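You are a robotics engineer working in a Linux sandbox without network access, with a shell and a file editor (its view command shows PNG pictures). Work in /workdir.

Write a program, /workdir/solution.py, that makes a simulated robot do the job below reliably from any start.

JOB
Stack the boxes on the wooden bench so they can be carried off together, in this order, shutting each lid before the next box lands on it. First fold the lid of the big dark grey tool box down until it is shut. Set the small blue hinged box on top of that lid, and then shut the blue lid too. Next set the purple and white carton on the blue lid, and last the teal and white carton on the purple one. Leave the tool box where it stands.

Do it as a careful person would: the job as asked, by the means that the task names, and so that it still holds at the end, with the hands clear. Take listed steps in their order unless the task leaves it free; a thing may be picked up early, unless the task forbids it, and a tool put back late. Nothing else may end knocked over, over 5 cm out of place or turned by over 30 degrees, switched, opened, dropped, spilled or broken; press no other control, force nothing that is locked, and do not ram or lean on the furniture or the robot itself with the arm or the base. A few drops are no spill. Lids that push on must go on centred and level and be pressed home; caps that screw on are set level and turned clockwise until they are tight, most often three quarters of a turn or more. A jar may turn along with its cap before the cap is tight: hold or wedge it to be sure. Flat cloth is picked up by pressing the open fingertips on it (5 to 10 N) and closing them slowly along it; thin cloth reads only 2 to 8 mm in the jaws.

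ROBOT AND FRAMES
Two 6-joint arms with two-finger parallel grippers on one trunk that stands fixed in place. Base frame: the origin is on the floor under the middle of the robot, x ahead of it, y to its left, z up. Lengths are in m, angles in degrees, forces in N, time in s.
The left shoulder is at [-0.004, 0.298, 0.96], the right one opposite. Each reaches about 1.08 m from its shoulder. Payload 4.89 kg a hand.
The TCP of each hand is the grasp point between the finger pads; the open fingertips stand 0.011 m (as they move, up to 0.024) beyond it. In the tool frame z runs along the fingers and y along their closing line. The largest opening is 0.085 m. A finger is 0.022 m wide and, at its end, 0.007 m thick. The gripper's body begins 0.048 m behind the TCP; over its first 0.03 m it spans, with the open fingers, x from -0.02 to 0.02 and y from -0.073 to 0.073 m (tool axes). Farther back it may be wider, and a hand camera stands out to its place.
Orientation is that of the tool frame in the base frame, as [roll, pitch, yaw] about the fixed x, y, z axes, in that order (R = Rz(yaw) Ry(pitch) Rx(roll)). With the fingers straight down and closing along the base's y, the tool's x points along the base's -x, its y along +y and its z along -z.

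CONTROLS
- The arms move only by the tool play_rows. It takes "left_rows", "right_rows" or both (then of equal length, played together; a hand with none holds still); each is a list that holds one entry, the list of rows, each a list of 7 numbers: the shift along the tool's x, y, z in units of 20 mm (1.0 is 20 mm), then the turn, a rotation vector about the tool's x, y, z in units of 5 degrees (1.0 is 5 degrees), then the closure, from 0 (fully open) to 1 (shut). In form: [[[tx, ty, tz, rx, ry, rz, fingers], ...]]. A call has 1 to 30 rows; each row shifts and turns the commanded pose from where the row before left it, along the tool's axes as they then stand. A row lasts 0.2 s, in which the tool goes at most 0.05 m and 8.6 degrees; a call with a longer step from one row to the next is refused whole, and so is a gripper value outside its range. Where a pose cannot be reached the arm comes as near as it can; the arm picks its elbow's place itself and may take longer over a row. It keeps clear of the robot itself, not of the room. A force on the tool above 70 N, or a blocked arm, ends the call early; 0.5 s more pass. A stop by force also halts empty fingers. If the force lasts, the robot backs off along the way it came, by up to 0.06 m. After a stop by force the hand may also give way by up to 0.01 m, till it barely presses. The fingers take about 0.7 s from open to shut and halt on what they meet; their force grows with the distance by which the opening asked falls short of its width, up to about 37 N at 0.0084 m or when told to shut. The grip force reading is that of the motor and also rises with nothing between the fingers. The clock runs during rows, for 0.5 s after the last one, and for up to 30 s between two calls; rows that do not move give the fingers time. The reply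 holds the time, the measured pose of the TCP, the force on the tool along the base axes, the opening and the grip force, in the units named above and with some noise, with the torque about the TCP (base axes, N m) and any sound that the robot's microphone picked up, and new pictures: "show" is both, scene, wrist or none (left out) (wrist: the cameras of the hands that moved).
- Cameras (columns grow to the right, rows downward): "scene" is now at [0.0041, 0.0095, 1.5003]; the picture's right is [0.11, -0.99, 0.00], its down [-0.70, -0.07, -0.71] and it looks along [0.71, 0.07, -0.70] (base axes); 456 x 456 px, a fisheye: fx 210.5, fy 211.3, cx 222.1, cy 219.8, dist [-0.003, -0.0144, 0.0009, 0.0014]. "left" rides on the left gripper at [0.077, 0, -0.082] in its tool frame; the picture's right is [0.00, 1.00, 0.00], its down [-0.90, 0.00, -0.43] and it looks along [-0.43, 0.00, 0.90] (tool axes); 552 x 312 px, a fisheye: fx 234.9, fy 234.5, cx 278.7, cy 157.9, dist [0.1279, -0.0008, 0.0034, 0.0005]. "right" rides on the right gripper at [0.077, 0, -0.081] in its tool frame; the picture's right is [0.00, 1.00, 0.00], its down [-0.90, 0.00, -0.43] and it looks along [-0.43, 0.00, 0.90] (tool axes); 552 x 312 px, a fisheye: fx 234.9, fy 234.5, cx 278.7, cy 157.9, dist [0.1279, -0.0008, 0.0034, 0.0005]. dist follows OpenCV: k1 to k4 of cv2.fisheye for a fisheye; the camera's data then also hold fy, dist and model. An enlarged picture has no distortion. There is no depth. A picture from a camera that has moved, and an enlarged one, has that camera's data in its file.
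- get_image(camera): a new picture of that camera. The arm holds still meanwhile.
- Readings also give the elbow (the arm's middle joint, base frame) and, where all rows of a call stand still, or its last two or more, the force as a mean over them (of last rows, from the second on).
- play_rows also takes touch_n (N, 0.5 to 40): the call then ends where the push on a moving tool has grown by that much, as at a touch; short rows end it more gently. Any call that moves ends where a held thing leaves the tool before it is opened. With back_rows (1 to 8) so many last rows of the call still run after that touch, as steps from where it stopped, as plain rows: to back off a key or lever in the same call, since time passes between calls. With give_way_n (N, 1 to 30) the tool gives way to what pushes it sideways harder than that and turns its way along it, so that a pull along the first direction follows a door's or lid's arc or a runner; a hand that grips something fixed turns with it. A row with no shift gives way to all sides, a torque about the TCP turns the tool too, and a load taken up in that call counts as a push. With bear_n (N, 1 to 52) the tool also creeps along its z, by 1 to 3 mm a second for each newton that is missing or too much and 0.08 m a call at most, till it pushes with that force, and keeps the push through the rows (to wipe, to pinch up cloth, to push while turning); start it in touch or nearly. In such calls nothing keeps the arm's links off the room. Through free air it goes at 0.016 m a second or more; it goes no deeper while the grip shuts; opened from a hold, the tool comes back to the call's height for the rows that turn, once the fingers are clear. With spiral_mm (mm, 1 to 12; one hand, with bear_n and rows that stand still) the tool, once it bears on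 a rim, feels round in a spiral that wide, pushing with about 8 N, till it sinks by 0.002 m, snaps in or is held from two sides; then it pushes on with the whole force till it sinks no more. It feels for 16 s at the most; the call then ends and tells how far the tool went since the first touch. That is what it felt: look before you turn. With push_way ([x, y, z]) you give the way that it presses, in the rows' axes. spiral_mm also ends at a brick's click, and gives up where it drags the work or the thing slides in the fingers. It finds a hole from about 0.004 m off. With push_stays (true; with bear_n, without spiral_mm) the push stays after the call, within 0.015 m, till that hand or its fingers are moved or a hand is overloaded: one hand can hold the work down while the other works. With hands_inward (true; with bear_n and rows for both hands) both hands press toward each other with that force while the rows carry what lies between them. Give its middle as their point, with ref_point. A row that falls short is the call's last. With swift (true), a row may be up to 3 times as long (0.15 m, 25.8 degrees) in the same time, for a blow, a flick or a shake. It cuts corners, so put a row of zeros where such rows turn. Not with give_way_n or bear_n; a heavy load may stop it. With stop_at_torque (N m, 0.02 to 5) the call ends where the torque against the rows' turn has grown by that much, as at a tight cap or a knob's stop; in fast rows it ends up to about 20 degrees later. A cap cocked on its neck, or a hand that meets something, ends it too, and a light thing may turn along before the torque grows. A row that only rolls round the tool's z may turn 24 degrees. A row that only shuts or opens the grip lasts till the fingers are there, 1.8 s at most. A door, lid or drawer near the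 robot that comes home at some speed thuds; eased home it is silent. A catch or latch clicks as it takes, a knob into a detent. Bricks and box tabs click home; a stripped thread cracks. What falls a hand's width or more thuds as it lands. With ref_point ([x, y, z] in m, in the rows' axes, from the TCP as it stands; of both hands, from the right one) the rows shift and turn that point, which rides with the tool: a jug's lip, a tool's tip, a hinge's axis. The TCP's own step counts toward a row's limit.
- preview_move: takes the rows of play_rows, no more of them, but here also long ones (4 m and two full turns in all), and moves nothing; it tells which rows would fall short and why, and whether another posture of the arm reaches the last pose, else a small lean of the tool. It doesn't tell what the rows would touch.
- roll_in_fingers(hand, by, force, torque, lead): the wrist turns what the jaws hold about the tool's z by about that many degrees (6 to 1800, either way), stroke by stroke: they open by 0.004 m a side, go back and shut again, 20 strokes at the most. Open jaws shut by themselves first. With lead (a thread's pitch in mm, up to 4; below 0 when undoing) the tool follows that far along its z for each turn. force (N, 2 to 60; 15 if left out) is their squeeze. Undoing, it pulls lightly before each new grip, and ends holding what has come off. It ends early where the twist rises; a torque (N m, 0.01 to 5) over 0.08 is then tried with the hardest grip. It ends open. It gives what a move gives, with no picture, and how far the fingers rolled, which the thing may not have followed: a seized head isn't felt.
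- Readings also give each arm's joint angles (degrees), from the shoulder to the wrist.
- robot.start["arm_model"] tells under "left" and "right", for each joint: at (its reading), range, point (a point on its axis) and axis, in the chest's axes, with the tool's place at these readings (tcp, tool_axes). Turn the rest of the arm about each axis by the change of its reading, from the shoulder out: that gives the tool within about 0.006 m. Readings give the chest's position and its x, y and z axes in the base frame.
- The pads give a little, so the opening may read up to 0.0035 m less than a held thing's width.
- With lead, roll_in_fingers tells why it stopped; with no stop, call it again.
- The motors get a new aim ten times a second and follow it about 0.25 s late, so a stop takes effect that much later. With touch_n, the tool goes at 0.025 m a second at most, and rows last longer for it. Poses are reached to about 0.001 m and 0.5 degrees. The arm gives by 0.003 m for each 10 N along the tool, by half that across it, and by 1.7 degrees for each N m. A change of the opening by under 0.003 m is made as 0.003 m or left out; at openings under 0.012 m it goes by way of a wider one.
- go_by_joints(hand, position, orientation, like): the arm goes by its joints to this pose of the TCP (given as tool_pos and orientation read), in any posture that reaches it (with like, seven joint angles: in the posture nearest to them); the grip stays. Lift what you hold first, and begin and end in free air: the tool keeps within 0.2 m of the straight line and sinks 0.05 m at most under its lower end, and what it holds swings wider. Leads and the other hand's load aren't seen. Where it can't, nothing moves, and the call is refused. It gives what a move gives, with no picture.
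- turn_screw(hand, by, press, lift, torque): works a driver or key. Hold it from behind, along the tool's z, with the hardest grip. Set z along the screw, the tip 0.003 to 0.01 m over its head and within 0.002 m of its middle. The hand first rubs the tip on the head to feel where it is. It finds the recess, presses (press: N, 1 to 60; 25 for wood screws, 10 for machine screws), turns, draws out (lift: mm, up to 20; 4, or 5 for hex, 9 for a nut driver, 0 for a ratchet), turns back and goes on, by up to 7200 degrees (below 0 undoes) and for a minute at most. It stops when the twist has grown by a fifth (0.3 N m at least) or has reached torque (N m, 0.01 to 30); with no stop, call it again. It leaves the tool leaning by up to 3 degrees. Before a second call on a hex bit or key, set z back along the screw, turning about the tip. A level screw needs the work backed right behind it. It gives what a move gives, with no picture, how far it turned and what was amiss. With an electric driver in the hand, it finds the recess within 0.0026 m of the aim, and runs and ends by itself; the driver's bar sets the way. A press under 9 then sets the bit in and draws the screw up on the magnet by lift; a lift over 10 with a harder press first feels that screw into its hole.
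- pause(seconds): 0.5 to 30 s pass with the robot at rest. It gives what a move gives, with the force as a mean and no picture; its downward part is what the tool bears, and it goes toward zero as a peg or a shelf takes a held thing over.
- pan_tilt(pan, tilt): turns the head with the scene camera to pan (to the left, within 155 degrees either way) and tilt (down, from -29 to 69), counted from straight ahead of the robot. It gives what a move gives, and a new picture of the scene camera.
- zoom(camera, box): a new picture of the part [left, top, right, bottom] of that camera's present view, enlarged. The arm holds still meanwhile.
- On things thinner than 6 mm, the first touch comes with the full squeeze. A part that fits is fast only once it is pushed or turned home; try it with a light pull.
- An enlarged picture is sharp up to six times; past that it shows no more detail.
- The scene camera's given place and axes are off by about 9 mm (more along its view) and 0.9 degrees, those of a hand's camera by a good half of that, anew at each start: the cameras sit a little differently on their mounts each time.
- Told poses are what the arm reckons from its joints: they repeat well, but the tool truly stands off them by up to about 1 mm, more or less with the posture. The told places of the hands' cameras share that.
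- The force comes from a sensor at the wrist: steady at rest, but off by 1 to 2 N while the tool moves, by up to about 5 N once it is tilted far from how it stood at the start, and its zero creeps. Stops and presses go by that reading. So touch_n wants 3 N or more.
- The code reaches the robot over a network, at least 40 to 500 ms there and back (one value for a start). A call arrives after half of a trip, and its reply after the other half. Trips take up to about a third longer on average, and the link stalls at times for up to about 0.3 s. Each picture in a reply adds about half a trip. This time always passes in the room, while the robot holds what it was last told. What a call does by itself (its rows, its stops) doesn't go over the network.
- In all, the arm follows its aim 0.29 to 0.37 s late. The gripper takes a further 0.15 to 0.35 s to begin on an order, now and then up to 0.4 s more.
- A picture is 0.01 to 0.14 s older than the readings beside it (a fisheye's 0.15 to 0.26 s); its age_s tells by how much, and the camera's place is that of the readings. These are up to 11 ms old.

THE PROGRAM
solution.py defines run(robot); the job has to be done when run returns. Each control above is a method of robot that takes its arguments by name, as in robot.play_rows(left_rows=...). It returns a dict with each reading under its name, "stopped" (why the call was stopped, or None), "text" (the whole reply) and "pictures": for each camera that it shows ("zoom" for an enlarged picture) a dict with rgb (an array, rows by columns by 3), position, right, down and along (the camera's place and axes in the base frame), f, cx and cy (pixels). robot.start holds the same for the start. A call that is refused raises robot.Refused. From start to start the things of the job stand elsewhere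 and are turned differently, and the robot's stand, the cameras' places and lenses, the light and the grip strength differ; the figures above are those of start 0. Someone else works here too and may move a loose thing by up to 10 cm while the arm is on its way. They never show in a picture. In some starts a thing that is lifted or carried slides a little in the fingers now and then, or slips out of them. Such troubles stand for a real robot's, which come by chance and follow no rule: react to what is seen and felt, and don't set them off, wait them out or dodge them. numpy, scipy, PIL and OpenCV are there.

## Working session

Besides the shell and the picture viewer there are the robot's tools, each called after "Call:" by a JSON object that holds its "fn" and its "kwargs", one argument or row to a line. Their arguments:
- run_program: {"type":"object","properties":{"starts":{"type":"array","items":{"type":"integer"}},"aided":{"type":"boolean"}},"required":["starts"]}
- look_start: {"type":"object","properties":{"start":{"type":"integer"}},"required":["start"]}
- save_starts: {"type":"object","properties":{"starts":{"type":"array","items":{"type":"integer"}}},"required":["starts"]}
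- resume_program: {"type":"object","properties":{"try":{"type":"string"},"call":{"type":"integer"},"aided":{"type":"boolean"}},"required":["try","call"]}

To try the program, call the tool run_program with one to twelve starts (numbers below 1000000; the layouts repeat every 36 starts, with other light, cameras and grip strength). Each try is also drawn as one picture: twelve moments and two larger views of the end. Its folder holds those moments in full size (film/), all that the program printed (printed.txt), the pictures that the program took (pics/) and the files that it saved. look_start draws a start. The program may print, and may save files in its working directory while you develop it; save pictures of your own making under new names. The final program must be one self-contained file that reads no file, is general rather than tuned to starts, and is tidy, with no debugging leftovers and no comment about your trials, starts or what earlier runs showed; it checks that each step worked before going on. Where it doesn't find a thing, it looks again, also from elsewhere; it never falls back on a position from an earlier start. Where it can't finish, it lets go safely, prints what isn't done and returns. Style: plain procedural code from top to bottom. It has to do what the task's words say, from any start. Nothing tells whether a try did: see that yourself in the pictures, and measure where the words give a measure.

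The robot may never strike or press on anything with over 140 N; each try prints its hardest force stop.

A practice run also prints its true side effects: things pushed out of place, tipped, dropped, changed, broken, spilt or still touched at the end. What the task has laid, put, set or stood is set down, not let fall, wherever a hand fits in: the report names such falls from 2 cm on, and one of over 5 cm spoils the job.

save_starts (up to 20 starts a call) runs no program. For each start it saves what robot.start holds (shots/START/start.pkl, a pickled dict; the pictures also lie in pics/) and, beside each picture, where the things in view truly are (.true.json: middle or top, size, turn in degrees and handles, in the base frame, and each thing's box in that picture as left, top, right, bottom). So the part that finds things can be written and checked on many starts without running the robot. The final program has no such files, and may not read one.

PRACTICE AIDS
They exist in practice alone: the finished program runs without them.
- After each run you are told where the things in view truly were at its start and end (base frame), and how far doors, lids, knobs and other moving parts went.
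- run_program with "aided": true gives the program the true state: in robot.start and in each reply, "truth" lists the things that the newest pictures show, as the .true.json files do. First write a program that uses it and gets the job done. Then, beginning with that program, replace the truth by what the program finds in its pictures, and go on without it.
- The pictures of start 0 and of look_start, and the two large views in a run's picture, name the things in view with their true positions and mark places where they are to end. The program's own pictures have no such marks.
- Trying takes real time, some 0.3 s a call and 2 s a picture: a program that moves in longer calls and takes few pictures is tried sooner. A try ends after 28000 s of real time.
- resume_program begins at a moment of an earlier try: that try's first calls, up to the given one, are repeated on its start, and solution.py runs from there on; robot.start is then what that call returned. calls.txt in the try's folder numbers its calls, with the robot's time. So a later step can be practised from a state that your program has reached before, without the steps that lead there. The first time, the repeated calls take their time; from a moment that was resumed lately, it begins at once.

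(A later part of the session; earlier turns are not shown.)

Call:
{"fn": "run_program", "kwargs": {
  "starts": [2016,2017,2018,2019,2020,2021,2022,2023,2024,2025,2026,2027]
}}

```text
start 2016: the program ran to its end; ended at 468 s after 170 calls; force stops 0; side effects: none; picture: runs/057_start2016/film.png
truly, at the start (base frame, m): second tool box lid middle [0.99, 0.1, 1.117], turned to 105.0 degrees (shut 0.0, open 105.0); lunch box middle [0.695, -0.445, 0.921], turned 81.0 degrees; lunch box lid middle [0.584, -0.428, 1.01], turned to 105.0 degrees (shut 0.0, open 105.0); staple carton middle [0.975, 0.422, 0.922], turned 49.0 degrees; anchor carton middle [0.713, 0.374, 0.922], turned 113.0 degrees
truly, at the end (base frame, m): second tool box lid middle [0.814, 0.1, 1.067], turned to -0.0 degrees (shut 0.0, open 105.0); lunch box middle [0.817, -0.063, 1.101], turned -3.0 degrees; lunch box lid middle [0.816, -0.066, 1.146], turned to -0.0 degrees (shut 0.0, open 105.0); staple carton middle [0.819, -0.051, 1.176], turned -18.0 degrees; anchor carton middle [0.819, -0.053, 1.221], turned 162.0 degrees
truly, parts that move: second tool box lid turns from 0 (shut) to 105 (open) degrees: 105 at the start, -0 to 105 on the way, -0 at the end; lunch box lid turns from 0 (shut) to 105 (open) degrees: 105 at the start, -0 to 105 on the way, -0 at the end; key blank drawer slides from 0 (shut) to 160 (open) mm: -0 at the start, -0 to -0 on the way, -0 at the end; cord cleat drawer slides from 0 (shut) to 160 (open) mm: 0 at the start, 0 to 0 on the way, 0 at the end; mending plate drawer slides from 0 (shut) to 160 (open) mm: -0 at the start, -0 to -0 on the way, -0 at the end; closet rod socket drawer slides from 0 (shut) to 160 (open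) mm: -0 at the start, -0 to -0 on the way, -0 at the end; stair button drawer slides from 0 (shut) to 160 (open) mm: 0 at the start, 0 to 0 on the way, 0 at the end; hinge pin drawer slides from 0 (shut) to 160 (open) mm: 0 at the start, 0 to 0 on the way, 0 at the end
The boxes are shut and stacked.

start 2017: the program ran to its end; ended at 469 s after 198 calls; force stops 0; side effects: none; picture: runs/057_start2017/film.png
truly, at the start (base frame, m): second tool box lid middle [1.008, 0.05, 1.117], turned to 105.0 degrees (shut 0.0, open 105.0); lunch box middle [0.733, -0.5, 0.921], turned 104.0 degrees; lunch box lid middle [0.625, -0.528, 1.01], turned to 105.0 degrees (shut 0.0, open 105.0); staple carton middle [0.714, 0.338, 0.922], turned -53.0 degrees; anchor carton middle [1.011, 0.222, 0.922], turned 0.0 degrees
truly, at the end (base frame, m): second tool box lid middle [0.832, 0.05, 1.067], turned to -0.0 degrees (shut 0.0, open 105.0); lunch box middle [0.824, -0.11, 1.101], turned -2.0 degrees; lunch box lid middle [0.824, -0.112, 1.146], turned to -0.0 degrees (shut 0.0, open 105.0); staple carton middle [0.829, -0.097, 1.176], turned -32.0 degrees; anchor carton middle [0.827, -0.099, 1.221], turned -32.0 degrees
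truly, parts that move: second tool box lid turns from 0 (shut) to 105 (open) degrees: 105 at the start, -0 to 105 on the way, -0 at the end; lunch box lid turns from 0 (shut) to 105 (open) degrees: 105 at the start, -0 to 105 on the way, -0 at the end; key blank drawer slides from 0 (shut) to 160 (open) mm: -0 at the start, -0 to -0 on the way, -0 at the end; cord cleat drawer slides from 0 (shut) to 160 (open) mm: 0 at the start, 0 to 0 on the way, 0 at the end; mending plate drawer slides from 0 (shut) to 160 (open) mm: -0 at the start, -0 to -0 on the way, -0 at the end; closet rod socket drawer slides from 0 (shut) to 160 (open) mm: -0 at the start, -0 to -0 on the way, -0 at the end; stair button drawer slides from 0 (shut) to 160 (open) mm: 0 at the start, 0 to 0 on the way, 0 at the end; hinge pin drawer slides from 0 (shut) to 160 (open) mm: 0 at the start, 0 to 0 on the way, 0 at the end
The boxes are shut and stacked.

start 2018: the program ran to its end; ended at 348 s after 142 calls; force stops 0; side effects: none; picture: runs/057_start2018/film.png
truly, at the start (base frame, m): second tool box lid middle [0.961, 0.1, 1.117], turned to 105.0 degrees (shut 0.0, open 105.0); lunch box middle [0.744, -0.411, 0.921], turned 128.0 degrees; lunch box lid middle [0.656, -0.48, 1.01], turned to 105.0 degrees (shut 0.0, open 105.0); staple carton middle [0.637, 0.391, 0.922], turned 162.0 degrees; anchor carton middle [0.68, 0.546, 0.922], turned 13.0 degrees
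truly, at the end (base frame, m): second tool box lid middle [0.784, 0.1, 1.067], turned to -0.0 degrees (shut 0.0, open 105.0); lunch box middle [0.782, -0.055, 1.101], turned -2.0 degrees; lunch box lid middle [0.782, -0.057, 1.146], turned to -0.0 degrees (shut 0.0, open 105.0); staple carton middle [0.782, -0.043, 1.176], turned 163.0 degrees; anchor carton middle [0.783, -0.043, 1.221], turned -17.0 degrees
truly, parts that move: second tool box lid turns from 0 (shut) to 105 (open) degrees: 105 at the start, -0 to 105 on the way, -0 at the end; lunch box lid turns from 0 (shut) to 105 (open) degrees: 105 at the start, -0 to 105 on the way, -0 at the end; top fitting chest drawer slides from 0 (shut) to 215 (open) mm: 0 at the start, 0 to 0 on the way, 0 at the end; key blank drawer slides from 0 (shut) to 160 (open) mm: -0 at the start, -0 to -0 on the way, -0 at the end; cord cleat drawer slides from 0 (shut) to 160 (open) mm: 0 at the start, 0 to 0 on the way, 0 at the end; mending plate drawer slides from 0 (shut) to 160 (open) mm: -0 at the start, -0 to -0 on the way, -0 at the end; stair button drawer slides from 0 (shut) to 160 (open) mm: 0 at the start, 0 to 0 on the way, 0 at the end; hinge pin drawer slides from 0 (shut) to 160 (open) mm: 0 at the start, 0 to 0 on the way, 0 at the end
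The boxes are shut and stacked.

start 2019: the program ran to its end; ended at 419 s after 176 calls; force stops 0; side effects: none; picture: runs/057_start2019/film.png
truly, at the start (base frame, m): second tool box lid middle [0.945, -0.028, 1.117], turned to 105.0 degrees (shut 0.0, open 105.0); lunch box middle [0.778, -0.592, 0.921], turned 29.0 degrees; lunch box lid middle [0.724, -0.494, 1.01], turned to 105.0 degrees (shut 0.0, open 105.0); staple carton middle [0.66, 0.469, 0.922], turned -128.0 degrees; anchor carton middle [0.698, 0.236, 0.922], turned 14.0 degrees
truly, at the end (base frame, m): second tool box lid middle [0.768, -0.028, 1.067], turned to -0.0 degrees (shut 0.0, open 105.0); lunch box middle [0.766, -0.188, 1.101], turned -1.0 degrees; lunch box lid middle [0.766, -0.19, 1.146], turned to -0.0 degrees (shut 0.0, open 105.0); staple carton middle [0.768, -0.178, 1.176], turned 149.0 degrees; anchor carton middle [0.766, -0.18, 1.221], turned -31.0 degrees
truly, parts that move: second tool box lid turns from 0 (shut) to 105 (open) degrees: 105 at the start, -0 to 105 on the way, -0 at the end; lunch box lid turns from 0 (shut) to 105 (open) degrees: 105 at the start, -0 to 105 on the way, -0 at the end; key blank drawer slides from 0 (shut) to 160 (open) mm: 0 at the start, 0 to 0 on the way, 0 at the end; cord cleat drawer slides from 0 (shut) to 160 (open) mm: 0 at the start, 0 to 0 on the way, 0 at the end; mending plate drawer slides from 0 (shut) to 160 (open) mm: -0 at the start, -0 to -0 on the way, -0 at the end; top fitting chest drawer slides from 0 (shut) to 215 (open) mm: 0 at the start, 0 to 0 on the way, 0 at the end; second fitting chest drawer slides from 0 (shut) to 215 (open) mm: 0 at the start, 0 to 0 on the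 way, 0 at the end; third fitting chest drawer slides from 0 (shut) to 215 (open) mm: 0 at the start, 0 to 0 on the way, 0 at the end
The boxes are shut and stacked.

start 2020: the program ran to its end; ended at 469 s after 181 calls; force stops 0; side effects: none; picture: runs/057_start2020/film.png
truly, at the start (base frame, m): second tool box lid middle [0.945, 0.131, 1.117], turned to 105.0 degrees (shut 0.0, open 105.0); lunch box middle [0.731, -0.37, 0.921], turned 167.0 degrees; lunch box lid middle [0.705, -0.479, 1.01], turned to 105.0 degrees (shut 0.0, open 105.0); staple carton middle [0.732, 0.565, 0.922], turned 154.0 degrees; anchor carton middle [0.842, 0.399, 0.922], turned 17.0 degrees
truly, at the end (base frame, m): second tool box lid middle [0.768, 0.131, 1.067], turned to -0.0 degrees (shut 0.0, open 105.0); lunch box middle [0.764, -0.027, 1.101], turned -3.0 degrees; lunch box lid middle [0.763, -0.03, 1.146], turned to -0.0 degrees (shut 0.0, open 105.0); staple carton middle [0.766, -0.018, 1.176], turned 162.0 degrees; anchor carton middle [0.767, -0.019, 1.221], turned 163.0 degrees
truly, parts that move: second tool box lid turns from 0 (shut) to 105 (open) degrees: 105 at the start, -0 to 105 on the way, -0 at the end; lunch box lid turns from 0 (shut) to 105 (open) degrees: 105 at the start, -0 to 105 on the way, -0 at the end; key blank drawer slides from 0 (shut) to 160 (open) mm: -0 at the start, -0 to -0 on the way, -0 at the end; cord cleat drawer slides from 0 (shut) to 160 (open) mm: 0 at the start, 0 to 0 on the way, 0 at the end; mending plate drawer slides from 0 (shut) to 160 (open) mm: -0 at the start, -0 to -0 on the way, -0 at the end; stair button drawer slides from 0 (shut) to 160 (open) mm: 0 at the start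, 0 to 0 on the way, 0 at the end; top fitting chest drawer slides from 0 (shut) to 215 (open) mm: 0 at the start, 0 to 0 on the way, 0 at the end; second fitting chest drawer slides from 0 (shut) to 215 (open) mm: 0 at the start, 0 to 0 on the way, 0 at the end
The boxes are shut and stacked.

start 2021: the program ran to its end; ended at 354 s after 149 calls; force stops 0; side effects: none; picture: runs/057_start2021/film.png
truly, at the start (base frame, m): second tool box lid middle [0.945, 0.133, 1.117], turned to 105.0 degrees (shut 0.0, open 105.0); lunch box middle [0.73, -0.326, 0.921], turned 171.0 degrees; lunch box lid middle [0.713, -0.437, 1.01], turned to 105.0 degrees (shut 0.0, open 105.0); staple carton middle [0.714, 0.484, 0.922], turned 98.0 degrees; anchor carton middle [0.811, 0.482, 0.922], turned -69.0 degrees
truly, at the end (base frame, m): second tool box lid middle [0.768, 0.133, 1.067], turned to -0.0 degrees (shut 0.0, open 105.0); lunch box middle [0.764, -0.023, 1.101], turned -2.0 degrees; lunch box lid middle [0.764, -0.025, 1.146], turned to -0.0 degrees (shut 0.0, open 105.0); staple carton middle [0.768, -0.012, 1.176], turned -32.0 degrees; anchor carton middle [0.767, -0.012, 1.221], turned -32.0 degrees
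truly, parts that move: second tool box lid turns from 0 (shut) to 105 (open) degrees: 105 at the start, -0 to 105 on the way, -0 at the end; lunch box lid turns from 0 (shut) to 105 (open) degrees: 105 at the start, -0 to 105 on the way, -0 at the end; key blank drawer slides from 0 (shut) to 160 (open) mm: 0 at the start, 0 to 0 on the way, 0 at the end; cord cleat drawer slides from 0 (shut) to 160 (open) mm: 0 at the start, 0 to 0 on the way, 0 at the end; mending plate drawer slides from 0 (shut) to 160 (open) mm: -0 at the start, -0 to -0 on the way, -0 at the end; closet rod socket drawer slides from 0 (shut) to 160 (open) mm: -0 at the start, -0 to -0 on the way, -0 at the end; stair button drawer slides from 0 (shut) to 160 (open) mm: 0 at the start, 0 to 0 on the way, 0 at the end; hinge pin drawer slides from 0 (shut) to 160 (open) mm: 0 at the start, 0 to 0 on the way, 0 at the end
The boxes are shut and stacked.

start 2022: the program ran to its end; ended at 643 s after 234 calls; force stops 0; side effects: none; picture: runs/057_start2022/film.png
truly, at the start (base frame, m): second tool box lid middle [0.99, 0.0, 1.117], turned to 105.0 degrees (shut 0.0, open 105.0); lunch box middle [0.713, -0.365, 0.921], turned 178.0 degrees; lunch box lid middle [0.71, -0.477, 1.01], turned to 105.0 degrees (shut 0.0, open 105.0); staple carton middle [0.682, 0.436, 0.922], turned -114.0 degrees; anchor carton middle [0.99, 0.183, 0.922], turned -27.0 degrees
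truly, at the end (base frame, m): second tool box lid middle [0.814, 0.0, 1.067], turned to -0.0 degrees (shut 0.0, open 105.0); lunch box middle [0.81, -0.157, 1.101], turned -2.0 degrees; lunch box lid middle [0.81, -0.16, 1.146], turned to -0.0 degrees (shut 0.0, open 105.0); staple carton middle [0.817, -0.148, 1.176], turned 163.0 degrees; anchor carton middle [0.817, -0.148, 1.221], turned -17.0 degrees
truly, parts that move: second tool box lid turns from 0 (shut) to 105 (open) degrees: 105 at the start, -0 to 105 on the way, -0 at the end; lunch box lid turns from 0 (shut) to 105 (open) degrees: 105 at the start, -0 to 105 on the way, -0 at the end; key blank drawer slides from 0 (shut) to 160 (open) mm: -0 at the start, -0 to -0 on the way, -0 at the end; cord cleat drawer slides from 0 (shut) to 160 (open) mm: 0 at the start, 0 to 0 on the way, 0 at the end; mending plate drawer slides from 0 (shut) to 160 (open) mm: -0 at the start, -0 to -0 on the way, -0 at the end; closet rod socket drawer slides from 0 (shut) to 160 (open) mm: -0 at the start, -0 to -0 on the way, -0 at the end; stair button drawer slides from 0 (shut) to 160 (open) mm: 0 at the start, 0 to 0 on the way, 0 at the end; hinge pin drawer slides from 0 (shut) to 160 (open) mm: 0 at the start, 0 to 0 on the way, 0 at the end
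The boxes are shut and stacked.

start 2023: the program ran to its end; ended at 351 s after 148 calls; force stops 0; side effects: none; picture: runs/057_start2023/film.png
truly, at the start (base frame, m): second tool box lid middle [0.945, 0.138, 1.117], turned to 105.0 degrees (shut 0.0, open 105.0); lunch box middle [0.753, -0.289, 0.921], turned -81.0 degrees; lunch box lid middle [0.863, -0.272, 1.01], turned to 105.0 degrees (shut 0.0, open 105.0); staple carton middle [0.659, 0.683, 0.922], turned -151.0 degrees; anchor carton middle [0.962, 0.479, 0.922], turned -54.0 degrees
truly, at the end (base frame, m): second tool box lid middle [0.769, 0.138, 1.067], turned to -0.0 degrees (shut 0.0, open 105.0); lunch box middle [0.763, -0.018, 1.101], turned -2.0 degrees; lunch box lid middle [0.763, -0.021, 1.146], turned to -0.0 degrees (shut 0.0, open 105.0); staple carton middle [0.763, -0.008, 1.176], turned 162.0 degrees; anchor carton middle [0.762, -0.01, 1.221], turned -18.0 degrees
truly, parts that move: second tool box lid turns from 0 (shut) to 105 (open) degrees: 105 at the start, -0 to 105 on the way, -0 at the end; lunch box lid turns from 0 (shut) to 105 (open) degrees: 105 at the start, -0 to 105 on the way, -0 at the end; key blank drawer slides from 0 (shut) to 160 (open) mm: -0 at the start, -0 to -0 on the way, -0 at the end; cord cleat drawer slides from 0 (shut) to 160 (open) mm: 0 at the start, 0 to 0 on the way, 0 at the end; mending plate drawer slides from 0 (shut) to 160 (open) mm: 0 at the start, 0 to 0 on the way, 0 at the end; stair button drawer slides from 0 (shut) to 160 (open) mm: 0 at the start, 0 to 0 on the way, 0 at the end; hinge pin drawer slides from 0 (shut) to 160 (open) mm: 0 at the start, 0 to 0 on the way, 0 at the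 end; top fitting chest drawer slides from 0 (shut) to 215 (open) mm: 0 at the start, 0 to 0 on the way, 0 at the end
The boxes are shut and stacked.

start 2024: the program ran to its end; ended at 362 s after 153 calls; force stops 0; side effects: none; picture: runs/057_start2024/film.png
truly, at the start (base frame, m): second tool box lid middle [0.995, 0.11, 1.117], turned to 105.0 degrees (shut 0.0, open 105.0); lunch box middle [0.772, -0.408, 0.921], turned 136.0 degrees; lunch box lid middle [0.695, -0.489, 1.01], turned to 105.0 degrees (shut 0.0, open 105.0); staple carton middle [0.72, 0.502, 0.922], turned -41.0 degrees; anchor carton middle [0.746, 0.616, 0.922], turned -20.0 degrees
truly, at the end (base frame, m): second tool box lid middle [0.819, 0.11, 1.067], turned to -0.0 degrees (shut 0.0, open 105.0); lunch box middle [0.819, -0.046, 1.101], turned -2.0 degrees; lunch box lid middle [0.819, -0.049, 1.146], turned to -0.0 degrees (shut 0.0, open 105.0); staple carton middle [0.821, -0.038, 1.176], turned 163.0 degrees; anchor carton middle [0.822, -0.038, 1.221], turned 163.0 degrees
truly, parts that move: second tool box lid turns from 0 (shut) to 105 (open) degrees: 105 at the start, -0 to 105 on the way, -0 at the end; lunch box lid turns from 0 (shut) to 105 (open) degrees: 105 at the start, -0 to 105 on the way, -0 at the end; key blank drawer slides from 0 (shut) to 160 (open) mm: -0 at the start, -0 to -0 on the way, -0 at the end; cord cleat drawer slides from 0 (shut) to 160 (open) mm: 0 at the start, 0 to 0 on the way, 0 at the end; mending plate drawer slides from 0 (shut) to 160 (open) mm: -0 at the start, -0 to -0 on the way, -0 at the end; closet rod socket drawer slides from 0 (shut) to 160 (open) mm: -0 at the start, -0 to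 -0 on the way, -0 at the end; stair button drawer slides from 0 (shut) to 160 (open) mm: 0 at the start, 0 to 0 on the way, 0 at the end; hinge pin drawer slides from 0 (shut) to 160 (open) mm: 0 at the start, 0 to 0 on the way, 0 at the end
The boxes are shut and stacked.

start 2025: the program ran to its end; ended at 404 s after 163 calls; force stops 0; side effects: none; picture: runs/057_start2025/film.png
truly, at the start (base frame, m): second tool box lid middle [0.942, 0.05, 1.117], turned to 105.0 degrees (shut 0.0, open 105.0); lunch box middle [0.827, -0.493, 0.921], turned -6.0 degrees; lunch box lid middle [0.839, -0.382, 1.01], turned to 105.0 degrees (shut 0.0, open 105.0); staple carton middle [0.821, 0.327, 0.922], turned 88.0 degrees; anchor carton middle [0.968, 0.232, 0.922], turned -51.0 degrees
truly, at the end (base frame, m): second tool box lid middle [0.765, 0.05, 1.067], turned to -0.0 degrees (shut 0.0, open 105.0); lunch box middle [0.763, -0.105, 1.101], turned -3.0 degrees; lunch box lid middle [0.763, -0.108, 1.146], turned to -0.0 degrees (shut 0.0, open 105.0); staple carton middle [0.764, -0.097, 1.176], turned 162.0 degrees; anchor carton middle [0.762, -0.097, 1.221], turned -18.0 degrees
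truly, parts that move: second tool box lid turns from 0 (shut) to 105 (open) degrees: 105 at the start, -0 to 105 on the way, -0 at the end; lunch box lid turns from 0 (shut) to 105 (open) degrees: 105 at the start, -0 to 105 on the way, -0 at the end; key blank drawer slides from 0 (shut) to 160 (open) mm: -0 at the start, -0 to -0 on the way, -0 at the end; cord cleat drawer slides from 0 (shut) to 160 (open) mm: 0 at the start, 0 to 0 on the way, 0 at the end; mending plate drawer slides from 0 (shut) to 160 (open) mm: -0 at the start, -0 to -0 on the way, -0 at the end; top fitting chest drawer slides from 0 (shut) to 215 (open) mm: 0 at the start, 0 to 0 on the way, 0 at the end; second fitting chest drawer slides from 0 (shut) to 215 (open) mm: 0 at the start, 0 to 0 on the way, 0 at the end; third fitting chest drawer slides from 0 (shut) to 215 (open) mm: 0 at the start, 0 to 0 on the way, 0 at the end
The boxes are shut and stacked.

start 2026: the program ran to its end; ended at 451 s after 185 calls; force stops 0; side effects: none; picture: runs/057_start2026/film.png
truly, at the start (base frame, m): second tool box lid middle [0.945, 0.052, 1.117], turned to 105.0 degrees (shut 0.0, open 105.0); lunch box middle [0.744, -0.507, 0.921], turned 60.0 degrees; lunch box lid middle [0.647, -0.451, 1.01], turned to 105.0 degrees (shut 0.0, open 105.0); staple carton middle [0.659, 0.337, 0.922], turned 44.0 degrees; anchor carton middle [0.847, 0.326, 0.922], turned 180.0 degrees
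truly, at the end (base frame, m): second tool box lid middle [0.768, 0.052, 1.067], turned to -0.0 degrees (shut 0.0, open 105.0); lunch box middle [0.766, -0.105, 1.101], turned -2.0 degrees; lunch box lid middle [0.766, -0.108, 1.146], turned to -0.0 degrees (shut 0.0, open 105.0); staple carton middle [0.771, -0.096, 1.176], turned 163.0 degrees; anchor carton middle [0.77, -0.097, 1.221], turned 163.0 degrees
truly, parts that move: second tool box lid turns from 0 (shut) to 105 (open) degrees: 105 at the start, -0 to 105 on the way, -0 at the end; lunch box lid turns from 0 (shut) to 105 (open) degrees: 105 at the start, -0 to 105 on the way, -0 at the end; key blank drawer slides from 0 (shut) to 160 (open) mm: -0 at the start, -0 to -0 on the way, -0 at the end; cord cleat drawer slides from 0 (shut) to 160 (open) mm: 0 at the start, 0 to 0 on the way, 0 at the end; mending plate drawer slides from 0 (shut) to 160 (open) mm: -0 at the start, -0 to -0 on the way, -0 at the end; stair button drawer slides from 0 (shut) to 160 (open) mm: 0 at the start, 0 to 0 on the way, 0 at the end; top fitting chest drawer slides from 0 (shut) to 215 (open) mm: 0 at the start, 0 to 0 on the way, 0 at the end; second fitting chest drawer slides from 0 (shut) to 215 (open) mm: 0 at the start, 0 to 0 on the way, 0 at the end
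The boxes are shut and stacked.

start 2027: the program ran to its end; ended at 441 s after 182 calls; force stops 0; side effects: none; picture: runs/057_start2027/film.png
truly, at the start (base frame, m): second tool box lid middle [0.983, 0.05, 1.117], turned to 105.0 degrees (shut 0.0, open 105.0); lunch box middle [0.744, -0.464, 0.921], turned 176.0 degrees; lunch box lid middle [0.736, -0.576, 1.01], turned to 105.0 degrees (shut 0.0, open 105.0); staple carton middle [0.712, 0.436, 0.922], turned 122.0 degrees; anchor carton middle [0.916, 0.325, 0.922], turned -132.0 degrees
truly, at the end (base frame, m): second tool box lid middle [0.806, 0.05, 1.067], turned to -0.0 degrees (shut 0.0, open 105.0); lunch box middle [0.804, -0.109, 1.101], turned -1.0 degrees; lunch box lid middle [0.804, -0.112, 1.146], turned to -0.0 degrees (shut 0.0, open 105.0); staple carton middle [0.808, -0.098, 1.176], turned 163.0 degrees; anchor carton middle [0.805, -0.1, 1.221], turned 163.0 degrees
truly, parts that move: second tool box lid turns from 0 (shut) to 105 (open) degrees: 105 at the start, -0 to 105 on the way, -0 at the end; lunch box lid turns from 0 (shut) to 105 (open) degrees: 105 at the start, -0 to 105 on the way, -0 at the end; cord cleat drawer slides from 0 (shut) to 160 (open) mm: 0 at the start, 0 to 0 on the way, 0 at the end; mending plate drawer slides from 0 (shut) to 160 (open) mm: -0 at the start, -0 to -0 on the way, -0 at the end; closet rod socket drawer slides from 0 (shut) to 160 (open) mm: 0 at the start, 0 to 0 on the way, 0 at the end; stair button drawer slides from 0 (shut) to 160 (open) mm: 0 at the start, 0 to 0 on the way, 0 at the end; hinge pin drawer slides from 0 (shut) to 160 (open) mm: 0 at the start, 0 to 0 on the way, 0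 at the end; top fitting chest drawer slides from 0 (shut) to 215 (open) mm: 0 at the start, 0 to 0 on the way, 0 at the end
The boxes are shut and stacked.
```

```bash
cd /workdir && cmp solution.py final.py && cmp solution.py runs/057_start2016/solution.py && cp solution.py /tmp/sol_v2.py && echo same; head -c 1500 runs/057_start2022/calls.txt | head -5; ls runs/057_start2022
```

```text
same
1 1.4 s pan_tilt
2 6.4 s play_rows
3 7.6 s play_rows
4 8.0 s zoom
5 12.8 s play_rows
calls.txt
film
film.png
pics
printed.txt
solution.py
```

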